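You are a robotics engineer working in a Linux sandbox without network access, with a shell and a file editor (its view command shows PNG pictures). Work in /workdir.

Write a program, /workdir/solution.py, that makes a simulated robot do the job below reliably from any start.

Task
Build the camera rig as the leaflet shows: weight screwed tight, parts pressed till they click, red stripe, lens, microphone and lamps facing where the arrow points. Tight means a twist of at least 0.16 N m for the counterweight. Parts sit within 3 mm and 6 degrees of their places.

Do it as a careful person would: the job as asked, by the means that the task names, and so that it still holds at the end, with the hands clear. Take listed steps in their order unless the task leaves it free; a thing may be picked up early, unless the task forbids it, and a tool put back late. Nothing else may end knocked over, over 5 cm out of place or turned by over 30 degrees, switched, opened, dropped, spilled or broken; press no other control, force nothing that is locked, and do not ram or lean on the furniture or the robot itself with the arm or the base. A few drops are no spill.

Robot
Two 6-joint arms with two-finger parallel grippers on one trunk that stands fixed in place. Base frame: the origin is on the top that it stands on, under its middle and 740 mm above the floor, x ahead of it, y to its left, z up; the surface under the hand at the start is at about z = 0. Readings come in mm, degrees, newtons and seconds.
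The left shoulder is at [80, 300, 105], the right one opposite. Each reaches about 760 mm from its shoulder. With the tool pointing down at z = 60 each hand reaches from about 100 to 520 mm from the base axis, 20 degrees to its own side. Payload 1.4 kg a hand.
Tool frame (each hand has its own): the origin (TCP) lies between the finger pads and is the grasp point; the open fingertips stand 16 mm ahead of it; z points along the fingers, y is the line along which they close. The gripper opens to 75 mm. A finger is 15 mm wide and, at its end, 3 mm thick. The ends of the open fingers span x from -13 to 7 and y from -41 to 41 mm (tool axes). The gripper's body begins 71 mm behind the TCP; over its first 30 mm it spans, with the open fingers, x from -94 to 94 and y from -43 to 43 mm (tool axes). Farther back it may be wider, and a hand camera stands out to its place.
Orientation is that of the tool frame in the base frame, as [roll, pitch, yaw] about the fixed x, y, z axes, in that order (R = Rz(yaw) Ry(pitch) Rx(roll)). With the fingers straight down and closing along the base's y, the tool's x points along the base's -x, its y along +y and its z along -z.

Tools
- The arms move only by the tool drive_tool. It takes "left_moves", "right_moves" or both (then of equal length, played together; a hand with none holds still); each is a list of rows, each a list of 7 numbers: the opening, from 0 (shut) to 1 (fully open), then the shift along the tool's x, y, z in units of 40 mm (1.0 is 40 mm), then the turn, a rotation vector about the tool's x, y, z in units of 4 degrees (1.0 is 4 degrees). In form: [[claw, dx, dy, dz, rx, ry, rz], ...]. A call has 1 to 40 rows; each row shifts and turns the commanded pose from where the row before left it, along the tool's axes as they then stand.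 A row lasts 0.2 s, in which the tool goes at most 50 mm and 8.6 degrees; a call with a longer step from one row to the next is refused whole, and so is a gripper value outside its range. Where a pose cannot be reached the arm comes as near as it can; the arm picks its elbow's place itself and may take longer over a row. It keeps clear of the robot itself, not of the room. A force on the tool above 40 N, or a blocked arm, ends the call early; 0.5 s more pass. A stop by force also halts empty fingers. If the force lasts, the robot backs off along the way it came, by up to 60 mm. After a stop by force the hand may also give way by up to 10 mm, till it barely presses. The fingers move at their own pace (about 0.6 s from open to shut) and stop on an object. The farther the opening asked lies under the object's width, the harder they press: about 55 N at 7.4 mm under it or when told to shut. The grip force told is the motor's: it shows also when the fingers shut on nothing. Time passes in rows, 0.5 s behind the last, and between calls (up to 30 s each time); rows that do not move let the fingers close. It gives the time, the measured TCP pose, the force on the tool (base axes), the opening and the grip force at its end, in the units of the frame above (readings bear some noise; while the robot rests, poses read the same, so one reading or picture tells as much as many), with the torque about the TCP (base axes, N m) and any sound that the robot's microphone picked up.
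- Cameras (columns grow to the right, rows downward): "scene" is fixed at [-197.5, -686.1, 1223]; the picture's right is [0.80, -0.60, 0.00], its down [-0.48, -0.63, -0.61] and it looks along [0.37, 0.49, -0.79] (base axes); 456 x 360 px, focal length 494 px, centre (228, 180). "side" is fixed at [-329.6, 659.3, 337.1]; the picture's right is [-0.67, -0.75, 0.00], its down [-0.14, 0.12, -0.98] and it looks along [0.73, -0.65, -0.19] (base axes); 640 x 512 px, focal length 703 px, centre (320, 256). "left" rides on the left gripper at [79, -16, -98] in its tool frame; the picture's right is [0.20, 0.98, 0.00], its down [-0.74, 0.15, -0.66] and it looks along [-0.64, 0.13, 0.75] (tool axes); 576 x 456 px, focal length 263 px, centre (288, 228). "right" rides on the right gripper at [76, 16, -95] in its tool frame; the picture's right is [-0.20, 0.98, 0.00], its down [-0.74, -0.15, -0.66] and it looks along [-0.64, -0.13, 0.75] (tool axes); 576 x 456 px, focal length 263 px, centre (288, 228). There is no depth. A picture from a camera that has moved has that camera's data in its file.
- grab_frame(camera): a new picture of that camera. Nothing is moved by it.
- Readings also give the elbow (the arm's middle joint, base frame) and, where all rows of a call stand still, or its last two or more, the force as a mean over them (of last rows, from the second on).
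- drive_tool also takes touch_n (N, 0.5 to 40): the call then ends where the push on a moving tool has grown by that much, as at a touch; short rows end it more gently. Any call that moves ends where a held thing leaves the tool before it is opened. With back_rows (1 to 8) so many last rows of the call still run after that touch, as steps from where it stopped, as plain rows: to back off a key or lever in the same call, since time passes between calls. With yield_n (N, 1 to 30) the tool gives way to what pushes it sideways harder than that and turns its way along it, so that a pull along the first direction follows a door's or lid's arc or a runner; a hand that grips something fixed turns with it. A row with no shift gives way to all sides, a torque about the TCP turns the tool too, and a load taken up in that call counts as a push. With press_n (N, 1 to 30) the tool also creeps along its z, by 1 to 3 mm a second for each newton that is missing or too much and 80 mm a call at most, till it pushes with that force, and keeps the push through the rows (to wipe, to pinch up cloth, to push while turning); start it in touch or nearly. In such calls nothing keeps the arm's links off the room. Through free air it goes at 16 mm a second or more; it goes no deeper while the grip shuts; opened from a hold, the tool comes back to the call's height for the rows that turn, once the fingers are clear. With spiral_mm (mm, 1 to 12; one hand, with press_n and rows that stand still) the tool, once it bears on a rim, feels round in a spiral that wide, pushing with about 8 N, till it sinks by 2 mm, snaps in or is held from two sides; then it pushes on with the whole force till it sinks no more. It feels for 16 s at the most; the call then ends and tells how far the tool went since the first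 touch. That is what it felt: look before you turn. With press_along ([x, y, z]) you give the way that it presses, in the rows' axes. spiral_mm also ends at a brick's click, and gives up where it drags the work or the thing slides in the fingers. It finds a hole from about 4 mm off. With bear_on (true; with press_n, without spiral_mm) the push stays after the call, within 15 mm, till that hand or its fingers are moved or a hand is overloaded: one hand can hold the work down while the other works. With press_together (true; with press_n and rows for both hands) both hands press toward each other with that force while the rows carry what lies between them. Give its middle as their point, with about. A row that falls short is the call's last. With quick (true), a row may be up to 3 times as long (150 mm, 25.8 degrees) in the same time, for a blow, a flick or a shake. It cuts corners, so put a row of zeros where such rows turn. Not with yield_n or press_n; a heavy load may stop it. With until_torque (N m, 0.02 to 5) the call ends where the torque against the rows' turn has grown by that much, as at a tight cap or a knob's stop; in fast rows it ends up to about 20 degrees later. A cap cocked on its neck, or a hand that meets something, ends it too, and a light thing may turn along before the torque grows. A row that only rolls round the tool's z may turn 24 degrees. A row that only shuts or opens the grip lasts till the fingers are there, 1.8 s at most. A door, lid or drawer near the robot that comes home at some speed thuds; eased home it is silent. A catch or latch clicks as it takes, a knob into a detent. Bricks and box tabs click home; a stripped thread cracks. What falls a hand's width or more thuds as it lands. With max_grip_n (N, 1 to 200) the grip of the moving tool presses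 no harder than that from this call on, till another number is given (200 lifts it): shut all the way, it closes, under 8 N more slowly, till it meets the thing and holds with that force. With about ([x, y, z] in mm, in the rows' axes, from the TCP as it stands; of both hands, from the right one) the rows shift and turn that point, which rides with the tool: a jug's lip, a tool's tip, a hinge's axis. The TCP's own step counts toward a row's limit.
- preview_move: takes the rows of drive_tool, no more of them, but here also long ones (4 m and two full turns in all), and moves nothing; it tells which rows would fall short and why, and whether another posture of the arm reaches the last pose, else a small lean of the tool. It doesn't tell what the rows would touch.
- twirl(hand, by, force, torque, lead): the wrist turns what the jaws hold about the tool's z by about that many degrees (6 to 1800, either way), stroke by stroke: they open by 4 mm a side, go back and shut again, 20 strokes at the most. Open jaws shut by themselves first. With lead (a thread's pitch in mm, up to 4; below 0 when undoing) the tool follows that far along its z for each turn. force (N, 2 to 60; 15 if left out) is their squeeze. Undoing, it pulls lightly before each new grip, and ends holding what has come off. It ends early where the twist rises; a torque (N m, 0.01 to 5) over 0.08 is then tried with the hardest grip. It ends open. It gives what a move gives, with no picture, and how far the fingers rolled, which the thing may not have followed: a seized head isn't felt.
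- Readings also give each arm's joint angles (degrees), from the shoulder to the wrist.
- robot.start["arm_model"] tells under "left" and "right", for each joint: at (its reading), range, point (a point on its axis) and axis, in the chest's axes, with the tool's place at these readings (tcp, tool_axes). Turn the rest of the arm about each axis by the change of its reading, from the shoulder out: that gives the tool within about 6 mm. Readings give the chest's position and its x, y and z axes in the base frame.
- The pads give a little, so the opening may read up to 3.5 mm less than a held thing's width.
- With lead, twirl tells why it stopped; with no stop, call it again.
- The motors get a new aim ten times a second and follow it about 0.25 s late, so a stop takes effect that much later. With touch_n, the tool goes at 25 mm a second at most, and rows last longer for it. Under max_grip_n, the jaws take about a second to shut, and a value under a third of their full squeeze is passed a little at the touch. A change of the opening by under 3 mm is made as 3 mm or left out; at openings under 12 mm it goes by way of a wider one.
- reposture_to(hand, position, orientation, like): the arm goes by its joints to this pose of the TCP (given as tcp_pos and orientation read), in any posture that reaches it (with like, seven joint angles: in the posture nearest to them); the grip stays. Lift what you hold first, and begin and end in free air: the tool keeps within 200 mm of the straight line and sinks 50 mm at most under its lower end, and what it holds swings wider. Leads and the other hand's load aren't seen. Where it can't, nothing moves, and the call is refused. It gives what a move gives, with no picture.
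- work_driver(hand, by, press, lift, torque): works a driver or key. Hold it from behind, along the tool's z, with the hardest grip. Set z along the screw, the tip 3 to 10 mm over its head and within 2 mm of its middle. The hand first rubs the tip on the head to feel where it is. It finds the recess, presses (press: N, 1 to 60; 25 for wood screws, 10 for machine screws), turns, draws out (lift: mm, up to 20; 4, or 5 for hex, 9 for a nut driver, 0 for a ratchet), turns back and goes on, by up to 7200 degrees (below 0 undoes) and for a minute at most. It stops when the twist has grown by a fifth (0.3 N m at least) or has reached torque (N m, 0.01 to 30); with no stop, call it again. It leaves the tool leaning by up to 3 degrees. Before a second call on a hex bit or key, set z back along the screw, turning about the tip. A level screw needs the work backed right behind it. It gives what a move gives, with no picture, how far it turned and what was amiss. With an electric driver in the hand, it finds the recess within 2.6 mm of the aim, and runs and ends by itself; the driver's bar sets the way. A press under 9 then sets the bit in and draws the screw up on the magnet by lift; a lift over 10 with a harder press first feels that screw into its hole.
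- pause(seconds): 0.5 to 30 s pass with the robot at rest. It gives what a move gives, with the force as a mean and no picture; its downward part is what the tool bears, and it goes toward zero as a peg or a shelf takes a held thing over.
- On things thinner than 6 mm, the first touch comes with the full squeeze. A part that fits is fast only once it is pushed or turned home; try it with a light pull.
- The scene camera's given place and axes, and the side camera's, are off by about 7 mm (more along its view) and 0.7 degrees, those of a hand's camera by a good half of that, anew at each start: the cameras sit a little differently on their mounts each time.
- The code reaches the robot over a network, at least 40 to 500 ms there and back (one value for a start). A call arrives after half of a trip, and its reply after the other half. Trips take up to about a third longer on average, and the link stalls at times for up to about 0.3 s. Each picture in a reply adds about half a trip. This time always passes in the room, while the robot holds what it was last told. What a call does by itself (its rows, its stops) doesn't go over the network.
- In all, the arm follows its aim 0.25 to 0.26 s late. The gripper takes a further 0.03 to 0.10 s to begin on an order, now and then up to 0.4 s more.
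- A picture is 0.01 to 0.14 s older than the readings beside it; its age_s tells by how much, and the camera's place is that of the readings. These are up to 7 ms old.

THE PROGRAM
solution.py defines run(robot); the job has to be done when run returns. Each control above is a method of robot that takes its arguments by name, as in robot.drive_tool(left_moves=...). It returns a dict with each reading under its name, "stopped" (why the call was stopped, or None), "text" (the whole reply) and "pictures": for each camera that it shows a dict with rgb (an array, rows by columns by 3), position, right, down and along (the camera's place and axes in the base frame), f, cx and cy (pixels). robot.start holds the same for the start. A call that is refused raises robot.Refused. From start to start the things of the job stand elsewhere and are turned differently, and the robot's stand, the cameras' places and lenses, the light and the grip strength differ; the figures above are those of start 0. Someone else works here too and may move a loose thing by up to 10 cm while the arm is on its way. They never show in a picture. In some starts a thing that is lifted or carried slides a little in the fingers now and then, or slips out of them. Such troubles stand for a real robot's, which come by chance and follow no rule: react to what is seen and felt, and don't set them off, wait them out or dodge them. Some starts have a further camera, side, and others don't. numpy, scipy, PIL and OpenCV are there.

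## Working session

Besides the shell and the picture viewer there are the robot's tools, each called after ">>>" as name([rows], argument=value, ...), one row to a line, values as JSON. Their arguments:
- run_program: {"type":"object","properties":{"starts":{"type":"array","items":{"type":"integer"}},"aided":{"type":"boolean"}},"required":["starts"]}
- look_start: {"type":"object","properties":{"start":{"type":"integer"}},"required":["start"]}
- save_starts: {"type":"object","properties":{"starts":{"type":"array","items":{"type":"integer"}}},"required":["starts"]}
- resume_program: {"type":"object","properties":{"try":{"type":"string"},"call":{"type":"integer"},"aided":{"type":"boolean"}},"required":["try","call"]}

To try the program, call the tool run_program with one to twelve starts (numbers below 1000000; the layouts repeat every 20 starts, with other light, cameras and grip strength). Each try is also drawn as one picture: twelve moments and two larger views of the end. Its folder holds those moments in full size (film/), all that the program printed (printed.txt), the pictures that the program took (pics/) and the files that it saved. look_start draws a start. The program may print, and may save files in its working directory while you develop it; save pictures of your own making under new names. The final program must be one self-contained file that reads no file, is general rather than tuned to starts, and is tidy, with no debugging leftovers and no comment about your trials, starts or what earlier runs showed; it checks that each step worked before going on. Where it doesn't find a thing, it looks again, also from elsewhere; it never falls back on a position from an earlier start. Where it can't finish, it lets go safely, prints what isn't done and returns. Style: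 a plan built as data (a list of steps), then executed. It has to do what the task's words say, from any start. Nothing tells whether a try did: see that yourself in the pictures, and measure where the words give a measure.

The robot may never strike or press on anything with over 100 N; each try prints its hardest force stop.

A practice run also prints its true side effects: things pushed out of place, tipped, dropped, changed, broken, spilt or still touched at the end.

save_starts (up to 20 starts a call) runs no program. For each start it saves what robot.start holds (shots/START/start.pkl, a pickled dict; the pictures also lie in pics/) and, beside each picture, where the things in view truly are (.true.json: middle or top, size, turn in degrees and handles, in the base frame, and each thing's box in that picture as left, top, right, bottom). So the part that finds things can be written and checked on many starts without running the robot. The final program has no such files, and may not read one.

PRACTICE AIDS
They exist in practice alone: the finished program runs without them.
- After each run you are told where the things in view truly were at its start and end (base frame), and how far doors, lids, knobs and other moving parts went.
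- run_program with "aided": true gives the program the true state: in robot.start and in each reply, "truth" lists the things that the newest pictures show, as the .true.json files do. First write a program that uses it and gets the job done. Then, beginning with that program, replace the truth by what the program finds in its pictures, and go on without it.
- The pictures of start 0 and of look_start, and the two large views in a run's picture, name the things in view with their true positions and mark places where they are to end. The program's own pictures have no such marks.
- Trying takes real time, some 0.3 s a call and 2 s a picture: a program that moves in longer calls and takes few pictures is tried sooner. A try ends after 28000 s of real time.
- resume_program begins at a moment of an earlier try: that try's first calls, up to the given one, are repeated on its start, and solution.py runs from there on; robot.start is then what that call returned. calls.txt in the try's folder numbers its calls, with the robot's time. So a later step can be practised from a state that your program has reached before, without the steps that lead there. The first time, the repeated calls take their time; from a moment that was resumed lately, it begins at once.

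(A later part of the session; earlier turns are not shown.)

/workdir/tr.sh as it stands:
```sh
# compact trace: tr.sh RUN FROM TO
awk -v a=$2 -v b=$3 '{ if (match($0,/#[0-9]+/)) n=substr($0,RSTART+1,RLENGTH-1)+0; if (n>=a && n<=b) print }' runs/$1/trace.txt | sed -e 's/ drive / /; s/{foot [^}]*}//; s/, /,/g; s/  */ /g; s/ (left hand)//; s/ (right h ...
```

```bash
cd /workdir && ls && wc -l src/*.py && bash tr.sh 013_start1 142 208 | grep -v look | cut -c1-260
```

```text
ba.py
build.sh
build0.sh
crop.py
devlib.py
dims.py
e1.py
e2.py
ed.py
fake.py
kin.py
lib0.py
lib1.py
load.py
mont.py
o1.txt
o2.txt
pics
rec.py
rp.py
runs
shots
solution.py
src
src_v1
start0
t1.py
t10.py
t11.py
t12.py
t13.py
t14.py
t15.py
t16.py
t17.py
t18.py
t19.py
t2.py
t20.py
t21.py
t22.py
t23.py
t3.py
t4.py
t5.py
t6.py
t7.py
t8.py
t9.py
tr.sh
truthworld.py
v
vtools.py
x1.py
x2.py
x3.py
x4.py
x5.py
   133 src/a_geometry.py
   165 src/b_shapes.py
   130 src/c_parts.py
   188 src/d_vision.py
   217 src/e_arm.py
   194 src/f_world.py
   242 src/g_search.py
   148 src/h_planning.py
   111 src/i_motion.py
   151 src/j_eyes.py
   167 src/k_legs.py
   228 src/l_job.py
  2074 total
 #142 l 30 [217.2,489.3,224.9] F [-0.2,1.1,2.5] o 49.8 {rail 465 30 24 y-90 t0} 
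 #143 r 10 [466.7,2.3,87.9] F [-9.4,-4.6,-2.7] o 39.9 {rail 465 30 24 y-90 t0} 
 CHECK rail moved [0.0,0.0,-0.0,0.0,-0.0,-0.0] est [465.8,28.9,24.0,-0.3,-0.0,-90.2] true [465.0,30.0,24.0] y -90.0 t 0
 #145 r 4 [465.8,21.0,54.0] F [-7.3,-5.1,-2.3] o 39.9 {rail 465 30 24 y-90 t0} 
 #146 r 5 [462.9,32.6,38.6] F [0.2,0.3,0.5] o 39.9 {rail 465 30 24 y-90 t0} 
 #147 r 1 [463.9,32.1,37.7] F [-4.0,-2.7,-1.7] o 39.9 {rail 465 30 24 y-90 t0} 
 #148 r 1 [464.6,32.1,37.8] F [-3.23,-2.08,-0.07] o 29.6 {rail 464 30 24 y-90 t0} 
 #149 r 4 [463.6,30.3,61.5] F [-5.5,-3.2,-3.7] o 29.6 {rail 462 29 47 y-90 t1} 
 CHECK rail moved [-0.8,0.2,-0.7,0.2,-0.1,-0.2] est [463.4,27.9,47.5,-0.4,-0.5,-90.1] true [462.0,29.0,47.0] y -90.0 t 1
 #151 r 32 [300.0,29.7,187.1] F [-3.6,-3.1,-5.5] o 29.6 {rail 298 29 173 y-98 t1} 
 #152 l 32 [203.7,52.3,199.1] F [3.2,4.1,-1.7] o 0.0 {rail 298 28 172 y-98 t1} 
 CHECK foot moved [0.1,0.0,0.0,-0.0,0.0,0.0] est [316.6,27.6,26.9,0.0,-0.2,-97.8] true [316.0,29.0,28.0] y -98.0 t 0
 CHECK rail moved [1.0,-0.4,-0.1,-0.8,-0.0,-0.0] est [299.3,28.1,172.4,-0.8,-0.6,-98.4] true [298.0,28.0,172.0] y -98.0 t 1
 #155 r 5 [302.8,31.1,168.9] F [3.9,5.9,1.5] o 29.6 {rail 302 30 154 y-99 t1} 
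 #156 r 1 [300.8,31.3,168.3] F [2.1,2.6,-0.4] o 29.6 {rail 301 29 154 y-99 t1} 
 CHECK rail moved [0.5,-0.0,-0.0,0.0,0.0,-0.0] est [301.5,28.9,153.6,-0.1,-0.2,-99.0] true [301.0,29.0,154.0] y -99.0 t 1
 #159 r 1 [300.6,31.8,168.2] F [3.8,2.6,0.0] o 29.6 {rail 301 30 153 y-99 t1} 
 #160 r 1 [300.5,31.8,168.1] F [2.9,1.1,0.0] o 29.6 {rail 301 30 153 y-99 t1} 
 ENTER from [0.3,0.6,12.0,0.2,0.1,0.1]
 #161 r 9 {'touch_n': 6} [301.4,31.8,160.8] F [-0.1,-0.8,-3.0] o 29.6 M [0.0,-0.04,-0.01] STOP 7: the force on the tool changed by as much as was asked; the commanded pose now lies on the row's line,as far along as the tool got {r
 #162 r 6 {'touch_n': 6} [300.4,32.3,160.2] F [-2.3,-1.8,-3.4] o 29.6 M [0.06,0.0,0.02] STOP 2: the force on the tool changed by as much as was asked; the commanded pose now lies on the row's line,as far along as the tool got {rai
 ENTERED [-0.1,0.5,4.2,0.1,-0.1,0.2]
 #163 r 2 [300.4,32.3,160.2] F [-1.24,-1.59,-3.44] o 29.6 {rail 301 31 146 y-99 t1} 
 #164 r 4 [300.3,32.4,157.4] F [-1.22,-1.63,-2.0] o 29.6 {rail 301 31 143 y-99 t1} 
 #165 r 4 [300.0,32.3,155.8] F [-1.14,-2.02,2.19] o 29.6 {rail 301 31 142 y-99 t0} 
 #166 r 4 [300.1,31.9,155.1] F [-1.1,-2.63,6.03] o 29.6 {rail 301 31 142 y-99 t0} 
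 #167 r 4 [300.1,32.1,154.4] F [0.78,-0.9,12.93] o 29.6 {rail 301 31 142 y-99 t0} 
 #168 r 4 [300.4,31.2,153.3] F [-0.78,-1.09,17.05] o 29.6 {rail 301 31 142 y-99 t0} 
 #169 r 4 [299.5,30.7,152.1] F [-0.49,-1.33,20.17] o 29.6 {rail 301 31 142 y-99 t0} 
 #170 r 4 [299.3,29.8,148.5] F [-1.22,-1.92,21.06] o 29.6 heard: snap {rail 301 31 141 y-99 t0} 
 #171 r 8 [300.7,32.8,155.9] F [-2.7,-2.6,-8.6] o 29.6 {rail 301 31 141 y-99 t0} 
 #172 r 1 [301.2,33.3,157.2] F [-0.71,-1.33,-3.2] o 43.3 {rail 301 31 141 y-99 t0} 
 #173 r 3 [299.1,23.1,174.8] F [1.1,1.8,-0.1] o 43.3 {rail 301 31 141 y-99 t0} 
 #174 r 3 [298.2,6.0,202.7] F [-0.1,-0.2,-1.4] o 43.3 {rail 301 31 141 y-99 t0} 
 CHECK foot moved [0.2,0.1,0.0,-0.0,0.0,-0.0] est [316.7,27.4,27.0,-0.0,-0.2,-97.8] true [316.0,29.0,28.0] y -98.0 t 0
CHECKPOINT 3 176
STEP camera
 #177 r 24 [236.4,-506.3,232.1] F [2.8,-1.5,3.1] o 43.3 {came 270 262 47 y16 t0} 
 #178 l 40 [274.0,264.5,164.6] F [1.7,1.6,2.3] o 48.3 {came 270 262 47 y16 t0} 
 #179 l 4 [236.2,276.6,108.1] F [1.5,1.6,1.0] o 48.3 {came 270 262 47 y16 t0} 
 CHECK camera moved [-0.0,-0.3,0.0,-0.0,0.0,0.1] est [270.8,262.4,46.9,-0.0,0.0,15.2] true [270.0,262.0,47.0] y 16.0 t 0
 #181 l 3 [232.0,279.0,71.8] F [1.4,-0.7,1.9] o 48.6 {came 270 262 47 y16 t0} 
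 #182 l 1 [233.6,276.8,72.3] F [-0.7,1.5,-1.5] o 48.3 {came 270 262 47 y16 t0} 
 #183 l 5 [233.7,277.6,53.7] F [-1.4,-0.4,2.2] o 48.3 {came 270 262 47 y16 t0} 
 #184 l 1 [233.7,277.2,53.2] F [-0.42,-0.36,0.74] o 39.9 {came 270 263 47 y15 t0} 
 #185 l 4 [227.6,278.1,74.2] F [-1.3,0.7,-6.3] o 39.9 {came 263 264 66 y15 t2} 
 CHECK camera moved [0.1,0.6,-0.0,0.2,-0.1,0.4] est [264.6,263.7,67.1,1.1,1.5,15.7] true [263.0,264.0,67.0] y 15.0 t 2
 #187 l 34 [311.3,74.9,222.6] F [-3.0,2.1,-7.2] o 39.9 {came 283 38 215 y-99 t6} 
 #188 r 20 [295.0,-74.2,229.4] F [4.1,-0.7,3.4] o 0.0 {came 283 38 215 y-99 t6} 
 CHECK foot moved [-0.0,-0.1,-0.0,0.0,0.0,0.0] est [316.6,27.6,26.9,0.0,-0.1,-97.8] true [316.0,29.0,28.0] y -98.0 t 0
 CHECK camera moved [-0.3,-0.0,-0.1,-0.2,0.2,0.0] est [283.3,36.2,215.4,6.2,-0.9,-98.7] true [283.0,38.0,215.0] y -99.0 t 6
 #191 l 7 [313.9,68.4,200.7] F [-0.6,1.0,-2.5] o 39.9 {came 284 31 193 y-99 t0} 
 #192 l 1 [311.1,70.2,200.7] F [1.7,-0.4,-4.1] o 39.9 {came 281 33 193 y-99 t1} 
 CHECK camera moved [-0.3,0.0,0.0,-0.1,0.0,-0.1] est [281.6,31.9,192.6,-0.9,0.3,-99.1] true [281.0,33.0,193.0] y -99.0 t 1
 #195 l 1 [311.0,70.2,199.6] F [2.7,-1.5,-1.3] o 39.9 {came 281 33 192 y-99 t1} 
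 #196 l 1 [310.8,70.5,198.7] F [-4.8,3.6,-7.1] o 39.9 {came 281 33 191 y-99 t1} 
 #197 l 1 [310.9,70.6,198.8] F [1.1,-1.2,-2.2] o 39.9 {came 281 33 191 y-99 t1} 
 #198 l 1 [310.3,69.9,199.1] F [-6.1,4.4,-8.5] o 39.9 {came 281 33 192 y-99 t1} 
 ENTER from [0.2,0.2,10.6,0.0,-0.0,0.1]
 #199 l 9 {'touch_n': 6} [310.9,72.4,197.1] F [-2.0,1.4,-5.0] o 39.9 M [0.08,-0.08,-0.02] STOP 3: the force on the tool changed by as much as was asked; the commanded pose now lies on the row's line,as far along as the tool got {c
 #200 l 6 {'press_n': 8,'spiral_mm': 4} [311.8,70.3,188.6] F [0.01,2.01,7.53] o 39.9 M [-0.41,-0.25,0.12] the left tool went since the first touch: [0.4,-0.6,-0.5] | heard: snap | STOP 6: it sank and bears again,or is held from tw
 #201 l 1 {'touch_n': 6} [311.6,70.1,188.6] F [-2.6,3.7,-3.2] o 39.9 M [-0.59,-0.3,0.09] STOP 1: the force on the tool changed by as much as was asked; the commanded pose now lies on the row's line,as far along as the tool got {ca
 ENTERED [-1.4,1.5,-1.0,-0.0,1.7,-0.1]
 #202 l 2 [311.8,70.4,188.4] F [-3.17,2.78,-1.79] o 39.9 {came 283 33 181 y-99 t1} 
 #203 l 1 [311.8,70.4,188.4] F [-2.74,2.34,-1.32] o 39.9 {came 283 33 181 y-99 t1} 
 #204 l 1 [311.8,69.9,188.5] F [-2.63,2.04,-1.98] o 62.7 {came 282 34 180 y-99 t0} 
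 #205 l 3 [313.3,78.1,204.6] F [2.8,-1.8,1.6] o 62.7 {came 282 34 180 y-99 t0} 
 #206 l 3 [317.1,94.3,232.9] F [-1.6,0.2,-2.5] o 62.7 {came 282 34 180 y-99 t0} 
 CHECK foot moved [0.1,0.2,-0.0,-0.0,0.0,-0.0] est [316.8,27.5,26.9,0.0,-0.1,-97.7] true [316.0,29.0,28.0] y -98.0 t 0
CHECKPOINT 4 208
```

```bash
cd /workdir && cat src/l_job.py x4.py
```

```text
# ---------------------------------------------------------------- the job


class Step:
    """A part to be fitted onto an earlier one: where it sits in that one's frame, how deep, and how it is fastened."""

    def __init__(self, name, kind, onto, seat, depth, fastening):
        self.name, self.kind, self.onto = name, kind, onto
        self.seat, self.depth, self.fastening = pose(seat), depth, fastening


PLAN = [
    Step('counterweight', 'weight', 'foot', (0, 62, 17), 14.0, 'screw'),
    Step('column', 'column', 'foot', (0, -15, 17), 18.3, 'press'),
    Step('cross rail', 'rail', 'column', (0, 0, 99.7), 10.0, 'press'),
    Step('camera', 'camera', 'cross rail', (0, 0, 16.1), 8.4, 'press'),
    Step('microphone', 'microphone', 'camera', (0, -0.4, 65.4), 8.1, 'press'),
    Step('first lamp', 'lamp', 'cross rail', (115, 0, 16.1), 11.7, 'press'),
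    Step('second lamp', 'lamp', 'cross rail', (-115, 0, 16.1), 11.7, 'press'),
    Step('first filter', 'filter', 'first lamp', (0, -6.7, 43.8), 44.0, 'slide'),
    Step('second filter', 'filter', 'second lamp', (0, -6.7, 43.8), 44.0, 'slide'),
]
SLOT_DEPTH = 12.0


class Job:
    def __init__(self, robot):
        self.world, self.parts = World(robot), make_parts()
        self.hands = Hands(robot, self.world)
        self.eyes = Eyes(self.world, self.hands, self.parts)
        self.fitted, self.shunned = {}, []

    def survey(self):
        world, hands, eyes = self.world, self.hands, self.eyes

        def new(kind):
            return world.new_body(kind, self.parts[kind])

        for arm in world.arms:
            hands.follow(arm, [arm.joints(), HOME, mirrored(arm, PARKED)])
        views = []
        for arm in world.arms:
            arm.claw = 0
            for q in SURVEY:
                hands.follow(arm, [arm.joints(), mirrored(arm, q)])
                views.append(world.snap(arm))
            hands.follow(arm, [arm.joints(), mirrored(arm, PARKED)])
        self.fitted['foot'] = new('foot')
        eyes.calibrate(views, self.fitted['foot'], new('board'))
        self.stand = new('stand')
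        eyes.find_filters(self.stand, [new('filter'), new('filter')], views)
        eyes.find_furniture(views)
        for kind in ('column', 'rail', 'camera', 'lamp', 'lamp', 'microphone', 'weight'):
            eyes.find(new(kind), views)

    def site(self):
        """The box on the table that the rail will stand over."""
        return self.fitted['foot'].place() @ pose((0, -15, 0)), (-140, -15, 0), (140, 15, 100)

    def seat(self, step):
        return self.fitted[step.onto].place() @ step.seat

    def sunk(self, body):
        """How deep a loose body stands in a slot."""
        return SLOT_DEPTH if body.name == 'filter' and body.place()[2, 2] > 0.9 else 0.0

    def plan(self, step):
        """The body to use for a step, and its next leg."""
        world, part, options = self.world, self.parts[step.kind], []
        loose = [body for body in world.known() if body.part is part and body not in self.fitted.values()]
        for body in [body for body in loose if body.parent in world.arms] or loose:
            slots = None
            if step.kind == 'filter':
                places = [self.stand.place() @ pose(slot) for slot in SLOTS]
                free = [T for T in places if all(gap(T, other.place())[0] > 10 for other in loose if other is not body)]
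                slots = Target(free, SLOT_DEPTH)
            mover = Mover(world, body, self.sunk(body), self.shunned)
            options.append((body, mover.towards(Target([self.seat(step)], step.depth), self.site(), slots)))
        if not options or np.isinf(min(leg.cost for _, leg in options)):
            raise Failure(f'no way was found to bring the {step.name}')
        return min(options, key=lambda option: option[1].cost)

    def install(self, step):
        for _ in range(10):
            body, leg = self.plan(step)
            self.world.rename(body, leg.like)
            if body.parent is not leg.arm:
                self.take(body, leg)
            elif leg.last:
                getattr(self, step.fastening)(body, leg, step)
                self.fitted[step.name] = body
                return
            elif leg.next:
                self.hand_over(body, leg)
            else:
                self.put_down(body, leg)

    def make_way(self, arm):
        for other in self.world.arms:
            if other is not arm:
                self.hands.park(other)

    def way_out(self, body, leg, tool):
        """How wide the fingers can open at a pose of the tool, and two poses on their way out from there."""
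        room, narrow = Room(self.world, leg.arm, [body], alone=True), leg.arm.hand_balls(leg.grip.opening(0))
        stages, clear = room.ways_out(tool[None], narrow, leg.rises)
        return leg.grip.opening(min(clear[0] + 2, room.arm_clearance(leg.arm.solve(tool[None]), narrow)[0])), stages[:, 0]

    def reach(self, body, leg):
        """Brings the open hand round the body, looking on the way."""
        arm, hands = leg.arm, self.hands
        arm.claw, stages = self.way_out(body, leg, body.place() @ leg.take)
        near, far = inv(body.place()) @ stages
        hands.travel(arm, arm.solve(body.place() @ far))
        for _ in range(3):
            self.eyes.check([arm], [body])
            if gap(arm.place(), body.place() @ far)[0] < 8:
                break
            hands.line(arm, body.place() @ far)
        hands.line(arm, body.place() @ near)
        hands.settle(arm, body.place() @ near, 2, 1)
        hands.settle(arm, body.place() @ leg.take, 1.2, 3)

    def pinch(self, body, leg):
        """Shuts the fingers on the body, which then lies square between them."""
        arm, arm.grip = leg.arm, leg.grip
        self.hands.grip(arm, 0)
        if not max(leg.grip.width - 5, 1) < arm.opening < leg.grip.width + 3:
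            raise Setback(f'the fingers shut to {arm.opening:.1f} mm on the {body.name}')
        T, point, axis = inv(arm.place()) @ body.place(), leg.hold[:3, 3], leg.hold[:3, 1]
        T = turned(T, turn_between(T[:3, :3] @ axis, EY), apply(T, point))
        self.world.put(body, shifted(T, -apply(T, point)[1] * EY), IN_HAND, arm)

    def take(self, body, leg):
        arm, depth = leg.arm, self.sunk(body)
        self.make_way(arm)
        self.reach(body, leg)
        self.pinch(body, leg)
        start = arm.place()
        if depth:
            self.hands.line(arm, shifted(start, (depth + 2) * EZ), 4)
        self.hands.line(arm, arm.eased(shifted(start, (depth + LIFT) * EZ)), 8)
        self.eyes.check([arm], [body])

    def height(self, body, goal):
        return (inv(goal()) @ body.place())[2, 3]

    def bring(self, body, goal, depth, base):
        """Carries the held body to just above its goal and lines it up by sight. Returns the arms that watch."""
        arm, hands = body.parent, self.hands

        def above(height):
            return shifted(goal(), height * goal()[:3, 2]) @ inv(body.T)

        self.make_way(arm)
        hands.travel(arm, arm.solve(arm.eased(above(depth + LIFT))))
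        points = body.part.skin.points[::3]
        arms = self.eyes.join(arm, apply(goal(), points[points[:, 2] < 45] * (0.5, 1, 1) + (0, 0, depth)))
        self.eyes.check(arms, [base, body])
        for _ in range(3):
            hands.settle(arm, above(depth + 4), 1.5, 3, body.T[:3, 3])
            self.eyes.check(arms, [body])
            if gap(arm.place(), above(depth + 4))[0] < 3:
                break
        hands.settle(arm, above(depth + 2), 0.7, 6, body.T[:3, 3])
        return arms

    def lower(self, body, goal, to, newtons=6):
        """Lowers the held body until it is at that height above its goal or bears on something."""
        arm = body.parent
        self.hands.line(arm, shifted(arm.place(), (to - self.height(body, goal)) * goal()[:3, 2]), 1.3, touch_n=newtons)
        return self.height(body, goal)

    def enter(self, body, goal, depth):
        """Gets the held body onto its peg or into its slot."""
        arm = body.parent
        if self.lower(body, goal, max(depth - 9, 0)) > depth - 3.5:
            along = [float(v) for v in arm.place()[:3, :3].T @ -EZ]
            self.hands.rows(arm, np.zeros((6, 6)), press_n=8, press_along=along, spiral_mm=4)
        return self.lower(body, goal, -2)

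    def put_down(self, body, leg):
        arm, depth = leg.arm, SLOT_DEPTH if body.name == 'filter' else 0
        self.make_way(arm)
        self.hands.travel(arm, arm.solve(arm.eased(shifted(leg.place, (depth + LIFT) * EZ) @ inv(body.T))))
        self.eyes.check([arm], [body])
        self.hands.settle(arm, shifted(leg.place, (depth + 4) * EZ) @ inv(body.T), 1.5, 3, body.T[:3, 3])
        self.lower(body, lambda: leg.place, -3)
        self.let_go(body, leg, leg.place, None)
        self.eyes.check([arm], [body])

    def hand_over(self, body, leg):
        giver, taker = leg.arm, leg.next.arm
        place = Mover(self.world, body).meeting(leg)
        self.hands.travel(giver, giver.solve(place @ leg.hold))
        self.reach(body, leg.next)
        self.pinch(body, leg.next)
        self.hands.grip(giver, leg.grip.opening(6))
        self.hands.line(giver, giver.place() @ pose(-BACK_OFF * EZ))
        self.hands.park(giver)

    def let_go(self, body, leg, T, base):
        """Opens the fingers and backs away from a body that now stands on its own, at T in the frame of its base."""
        opening, stages = self.way_out(body, leg, leg.arm.place())
        self.world.put(body, T, spread(0.4, 0.8) if base else FLAT, base)
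        self.hands.grip(leg.arm, opening)
        self.hands.line(leg.arm, stages[0], 7)
        self.hands.line(leg.arm, stages[1])

    def screw(self, body, leg, step):
        foot = self.fitted['foot']
        arms = self.bring(body, lambda: self.seat(step), step.depth, foot)
        self.enter(body, lambda: self.seat(step), step.depth)
        self.let_go(body, leg, shifted(step.seat, 6 * EZ), foot)

    def press(self, body, leg, step):
        hands, foot = self.hands, self.fitted['foot']
        arms = self.bring(body, lambda: self.seat(step), step.depth, foot)
        hands.heard = ''
        self.enter(body, lambda: self.seat(step), step.depth)
        hands.push(leg.arm, self.seat(step)[:3, 3], 28, lambda: 'snap' in hands.heard)
        self.world.loosen(foot, FLAT / 2)
        self.let_go(body, leg, step.seat, self.fitted[step.onto])
        self.eyes.check(arms, [foot])

    slide = press
def strokes(job, body):
    w, hands = job.world, job.hands
    grasp = np.argmin(body.part.grasps[:, 2, 2] + 0.01*body.part.costs); hold = body.part.grasps[grasp]
    turns = np.array([pose(R=rot(EZ, -yaw)) @ hold for yaw in range(0, 720, 5)])
    best = None
    for arm in w.arms:
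        T = arm.eased(body.place() @ turns); q = arm.solve(T)
        ok = (arm.margin(q) > 2) & (T[:,2,2] < -0.998) & (Room(w, arm, [body], alone=True).arm_clearance(q, arm.hand_balls(60)) > 2)
        labels, n = ndimage.label(ok)
        for k in range(n):
            idx = np.flatnonzero(labels == k + 1)
            if best is None or len(idx) > len(best[1]): best = arm, idx
    arm, idx = best; say(arm.name, len(idx)*5)
    job.make_way(arm)
    leg = Leg(0, arm, body.part, grasp, np.eye(4), turns[idx[0]])
    job.reach(body, leg)
    P = body.place(); torque=0.25
    for stroke in range(14):
        hands.grip(arm, 0)
        r = hands.drive(arm, arm.eased(P @ turns[idx]), until_torque=torque)
        at = np.argmin([gap(arm.place(), T)[1] for T in P @ turns[idx]])
        P = shifted(P, -at*5/360*1.25*EZ)
        say('stroke', stroke, torque, at*5, r['stopped'], r[arm.name+'_moment'], watch(r, arm.name))
        hands.grip(arm, 60)
        if r['stopped']: torque+=0.25
        if torque>0.8: break
        hands.drive(arm, arm.eased(P @ turns[idx[at::-1]]))
        hands.settle(arm, arm.eased(P @ turns[idx[0]]), 1.5, 2)
    hands.line(arm, shifted(arm.place(), 50*EZ))
    body.T = pose((0, 62, 17))
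def body(job,mark):
    WATCH[:]=['weight','foot']
    job.install(PLAN[0]); strokes(job, job.fitted['counterweight']); job.eyes.check(job.world.arms[:1],[job.fitted['foot']]); mark('1')
    for i,step in list(enumerate(PLAN))[1:4]:
        WATCH[:]=[step.kind,'foot']
        say('STEP',step.name); job.install(step); mark(str(i+1))
def run(robot): dev_run(robot,body,'/workdir/runs/008_start1/ck_0.pkl')
```

```bash
cd /workdir && cat src/i_motion.py src/j_eyes.py
```

```text
# ---------------------------------------------------------------- moving the hands

PARKED = np.array([50, -15, 81, 84, 0, 0], float)
MIRROR = np.array([-1, 1, 1, 1, -1, -1])


def mirrored(arm, q):
    """Joint angles written for the left arm, for either arm."""
    return np.array(q, float) * (1 if arm.side > 0 else MIRROR)


class Setback(Exception):
    """Something went otherwise than planned, and the step is to be taken up afresh."""


class Hands:
    """Moves the tools to true poses, always from where they were last read."""

    def __init__(self, robot, world):
        self.robot, self.world, self.heard = robot, world, ''

    def call(self, control, **arguments):
        reply = getattr(self.robot, control)(**arguments)
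        self.world.read(reply)
        self.heard += str(reply.get('heard', ''))
        for arm in self.world.arms:
            held = self.world.held_by(arm)
            if held and arm.claw == 0 and arm.opening < min(0.4 * arm.grip.width, 3):
                held.T = held.parent = None
                raise Setback(f'the {held.name} slipped out of the fingers')
        return reply

    def rows(self, arm, steps, **options):
        """Plays steps of the tool (mm and radians, in its own axes), in as many calls as it takes."""
        rows = [[float(v) for v in (arm.claw / FULL_OPENING, *(step[:3] / 40), *(np.degrees(step[3:]) / 4))]
                for step in steps]
        for k in range(0, len(rows), 40):
            reply = self.call('drive_tool', **{f'{arm.name}_moves': rows[k:k + 40]}, **options)
            if reply['stopped'] or 'out of reach' in reply['text']:
                break
        return reply

    def drive(self, arm, poses, **options):
        aims = [arm.reading]
        for aim in arm.readings_for(np.array(poses)):
            start, count = aims[-1], int(1 + max(np.divide(gap(aims[-1], aim), (45, 8.2))))
            aims += [between(start, aim, (k + 1) / count) for k in range(count)]
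        return self.rows(arm, list(map(difference, aims, aims[1:])), **options)

    def line(self, arm, goal, mm=12.0, **options):
        start = arm.place()
        distance, angle = gap(start, goal)
        count = int(min(40, 1 + max(distance / mm, angle / 4)))
        return self.drive(arm, [between(start, goal, (k + 1) / count) for k in range(count)], **options)

    def settle(self, arm, goal, mm=0.8, tries=5, point=(0, 0, 0), slack=EZ):
        """Creeps up on a pose until a point on the tool reads right; along slack it may be three times as far off."""
        for attempt in range(tries):
            off = apply(goal, point) - apply(arm.place(), point)
            if norm(off - 0.67 * (off @ slack) * slack) < mm and gap(arm.place(), goal)[1] < 1 + mm / 2:
                return
            self.line(arm, between(arm.place(), goal, 0.6 if attempt and norm(off) < 3 else 1), 4)

    def grip(self, arm, opening, **options):
        arm.claw = opening
        return self.rows(arm, [np.zeros(6)], **options)

    def force(self, arm, reply):
        return np.array(reply.get(f'{arm.name}_mean force', reply[f'{arm.name}_contact_force']))

    def push(self, arm, point, newtons, enough):
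        """Pushes straight down on a point, harder and harder until enough() or the given force, and eases off."""
        start, still = arm.place(), np.zeros(6)
        step, count = difference(arm.reading, arm.lead(-5 * EZ, point)), 0
        idle = self.force(arm, self.rows(arm, [still] * 2))[2]
        while count < newtons / 3 and not enough():
            reply = self.rows(arm, [step / 2, step / 2, still, still])
            count = 0 if reply['stopped'] else count + 1
            strayed = norm((apply(arm.place() @ inv(start), point) - point)[:2]) > 6
            if reply['stopped'] or strayed or self.force(arm, reply)[2] - idle > newtons:
                break
        self.rows(arm, [-step] * count + [still])

    def burden(self, arm):
        """Balls that fill the hand and what it holds, in the tool's frame."""
        held = self.world.held_by(arm)
        return np.concatenate([arm.hand_balls(max(arm.opening, arm.claw))] + ([carried(held.T, held.part.balls)] if held else []))

    def follow(self, arm, corners, mm=28.0):
        """Goes through joint angles, slowing at each corner."""
        path = []
        for a, b in zip(corners, corners[1:]):
            steps = joint_steps(arm, a, b, mm, 7)
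            path += [(2 * a + steps[0]) / 3, *steps[:-1], (2 * b + np.r_[[a], steps][-2]) / 3, b]
        self.drive(arm, arm.tool_at(np.array(path)))

    def travel(self, arm, goal):
        """Takes the arm to joint angles by a clear way."""
        for _ in range(3):
            corners = Room(self.world, arm).route(goal, self.burden(arm))
            self.follow(arm, corners)
            distance, angle = gap(arm.place(), arm.tool_at(goal))
            if distance < 15 and angle < 4:
                return
        raise Failure(f'the {arm.name} arm did not get where it was sent')

    def park(self, arm):
        if np.abs(arm.joints() - mirrored(arm, PARKED)).max() > 10:
            self.travel(arm, mirrored(arm, PARKED))


# ---------------------------------------------------------------- looking

# Joint angles of the left arm, high above the table, from which its camera sees all of its half.
SURVEY = ((0, -10, 80, 90, 0, 0), (-45, 5, 70, 70, 40, -45), (-50, 5, 65, 60, 5, 105), (-60, -15, 80, 90, -15, 105),
          (-65, -15, 95, 80, -35, 105), (5, -10, 75, 90, 25, 95), (30, -30, 95, 80, 15, 70),
          (40, -15, 85, 90, 0, 85), (15, 0, 70, 88, 0, -60))
FLAT = spread((2, 2, 0.15), (0.08, 0.08, 1.5))
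LEANING = spread(2.5, 3)
IN_HAND = spread((1.5, 0.6, 1.5), (1, 2, 1))
SLID = spread((10, 0.5, 14), (0.7, 12, 0.7))
SHIFTED = spread((10, 10, 0.5), (0.5, 0.5, 10))
# A line of sight, in a hand camera's frame, that is clear of the fingers.
SIGHT = unit((0, -0.42, 1))


class Eyes:
    """Finds the bodies with the hands' cameras and keeps the world's estimate up to date."""

    def __init__(self, world, hands, parts):
        self.world, self.hands, self.parts, self.lost = world, hands, parts, []

    def view(self, arm, ignored=()):
        """A new view, with its camera placed by all that it shows but the ignored bodies."""
        world = self.world
        view = world.snap(arm)
        for _ in range(2):
            shown = world.fit(view, [body for body in world.known() if body.name == 'foot'], ignored)
            if sum(length * (share - 0.7) for length, share in shown.values()) >= 0:
                break
            world.unsettle(arm, spread(3, 1.2))
        return view

    def follow(self, body, views, deviations):
        """Brings a body's pose up to date, in case it has slid in the fingers or been shifted. False if it is gone."""
        T, held = body.place(), body.parent in self.world.arms
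        finder = Finder(self.world, views, body)
        found = finder.near(T, freedom(T, body.parent.place() if held else pose(body.middle()), deviations))
        if np.linalg.norm(apply(found, body.part.balls[:, :3]) - apply(T, body.part.balls[:, :3]), axis=1).max() > 2.5:
            self.world.put(body, body.T @ inv(T) @ found, IN_HAND if held else np.minimum(deviations, LEANING), body.parent)
        return not finder.denies(found)

    def check(self, arms, bodies):
        """Looks with these arms at bodies that may have moved. Those that are gone are marked as lost."""
        world = self.world
        views = [self.view(arm, [body for body in bodies if body.parent in world.arms]) for arm in arms]
        for body in bodies:
            if not self.follow(body, views, SLID if body.parent in world.arms else SHIFTED) and body.parent is None:
                self.lost.append(body)
                raise Setback(f'the {body.name} is not where it was')
        for view in views:
            world.fit(view)

    def viewpoint(self, arm, points, across):
        """Joint angles from which a camera sees the points well, and from the side of another line of sight."""
        world, chance, count = self.world, np.random.default_rng(0), 20000
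        cameras = np.tile(np.eye(4), (count, 1, 1))
        cameras[:, :3, :3] = Rotation.from_quat(chance.normal(size=(count, 4))).as_matrix()
        ways, distances = cameras[:, :3, :3] @ SIGHT, chance.uniform(150, 330, count)
        cameras[:, :3, 3] = points.mean(0) - distances[:, None] * ways
        q = arm.solve(cameras @ inv(arm.mount))
        costs = distances / 150 - 1.5 * ways[:, 2] + 1.5 * np.abs(ways @ unit(across * (1, 1, 0)))
        index = np.flatnonzero((arm.margin(q) > 5) & (ways[:, 2] < -0.1) & (ways[:, 2] > -0.85))
        index = index[Room(world, arm).arm_clearance(q[index], self.hands.burden(arm)) > 20]
        index = index[np.argsort(costs[index])[:120]]
        balls = np.concatenate([other.balls() for other in world.arms if other is not arm])
        scene = [(body.shape, body.place()) for body in world.known()]
        for k in index:
            eye = cameras[k, :3, 3]
            along = unit(points - eye) @ (balls[:, :3] - eye).T
            hidden = (((balls[:, :3] - eye) ** 2).sum(1) - along ** 2 < (balls[:, 3] + 8) ** 2).any(1)
            depth = cast(points - eye, [(shape, shifted(T, -eye)) for shape, T in scene])[0]
            costs[k] += 6 * (hidden | (depth < 0.85)).mean()
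        return q[index[np.argsort(costs[index])]]

    def join(self, worker, points):
        """Brings the other arm's camera to watch these points. Returns the arms that now see them."""
        helper = next(arm for arm in self.world.arms if arm is not worker)
        helper.claw = 0
        for q in self.viewpoint(helper, points, points.mean(0) - (worker.place() @ worker.mount)[:3, 3])[:9:3]:
            try:
                self.hands.travel(helper, q)
            except Failure:
                continue
            return [worker, helper]
        return [worker]

    def place_cameras(self, views):
        for view in views:
            self.world.mount_camera(view)

    def calibrate(self, views, foot, board):
        """Learns the arms' errors from views of the foot, and then of the board too."""
        world, standing = self.world, [arm.reading for arm in self.world.arms]
        prior = world.cov.copy()

        def in_view(view):
            return view.sees(view.project(apply(inv(view.T) @ foot.T, foot.shape.points))).mean()

        for guess in Finder(world, views, foot).candidates(4):
            world.put(foot, guess, spread((15, 15, 0.1), (0.05, 0.05, 4)))
            clear = sorted((view for view in views if in_view(view) > 0.35), key=in_view, reverse=True)
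            shares = [world.fit(view, [foot]).get(foot, (0, 0))[1] for view in clear]
            if shares and np.median(shares) > 0.8:
                break
            world.cov = prior.copy()
            for arm in world.arms:
                arm.errors[:] = 0
        else:
            raise Failure('the foot was not found')
        self.place_cameras(views)
        self.find(foot, views)
        if not self.find(board, views):
            raise Failure('the board was not found')
        for view in sorted(views, key=in_view, reverse=True):
            world.fit(view, [foot])
        for arm, reading in zip(world.arms, standing):
            world.stand(arm, reading)
        self.place_cameras(views)

    def find(self, body, views, guesses=None):
        """Searches the views for a body, near the guesses if there are any. True if it is there."""
        finder = Finder(self.world, views, body)
        found = finder.best(finder.candidates(5) if guesses is None else guesses)
        if found:
            self.world.put(body, found[0], FLAT if found[1] else LEANING)
        return bool(found)

    def find_furniture(self, views):
        """The leaflet and the tubs, which are only there to be kept clear of."""
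        self.find(self.world.new_body('leaflet', self.parts['leaflet']), views)
        for _ in range(4):
            tub, options = self.world.new_body('tub', self.parts['long tub']), []
            for tub.part in (self.parts['long tub'], self.parts['short tub']):
                finder = Finder(self.world, views, tub)
                options += [(finder.rate(T[None])[0], tub.part, T) for T in finder.candidates(1)]
            if not options:
                return
            _, tub.part, T = max(options, key=lambda option: option[0])
            if not self.find(tub, views, [T]):
                return

    def find_filters(self, stand, filters, views):
        """The stand is found with the filters in it, then each filter on its own."""
        stand.part = self.parts['full stand']
        found = self.find(stand, views)
        stand.part = self.parts['stand']
        for body, slot in zip(filters, SLOTS):
            if found:
                self.world.put(body, stand.place() @ pose(slot), spread((1.5, 1.5, 0.3), (1, 1, 1)))
```

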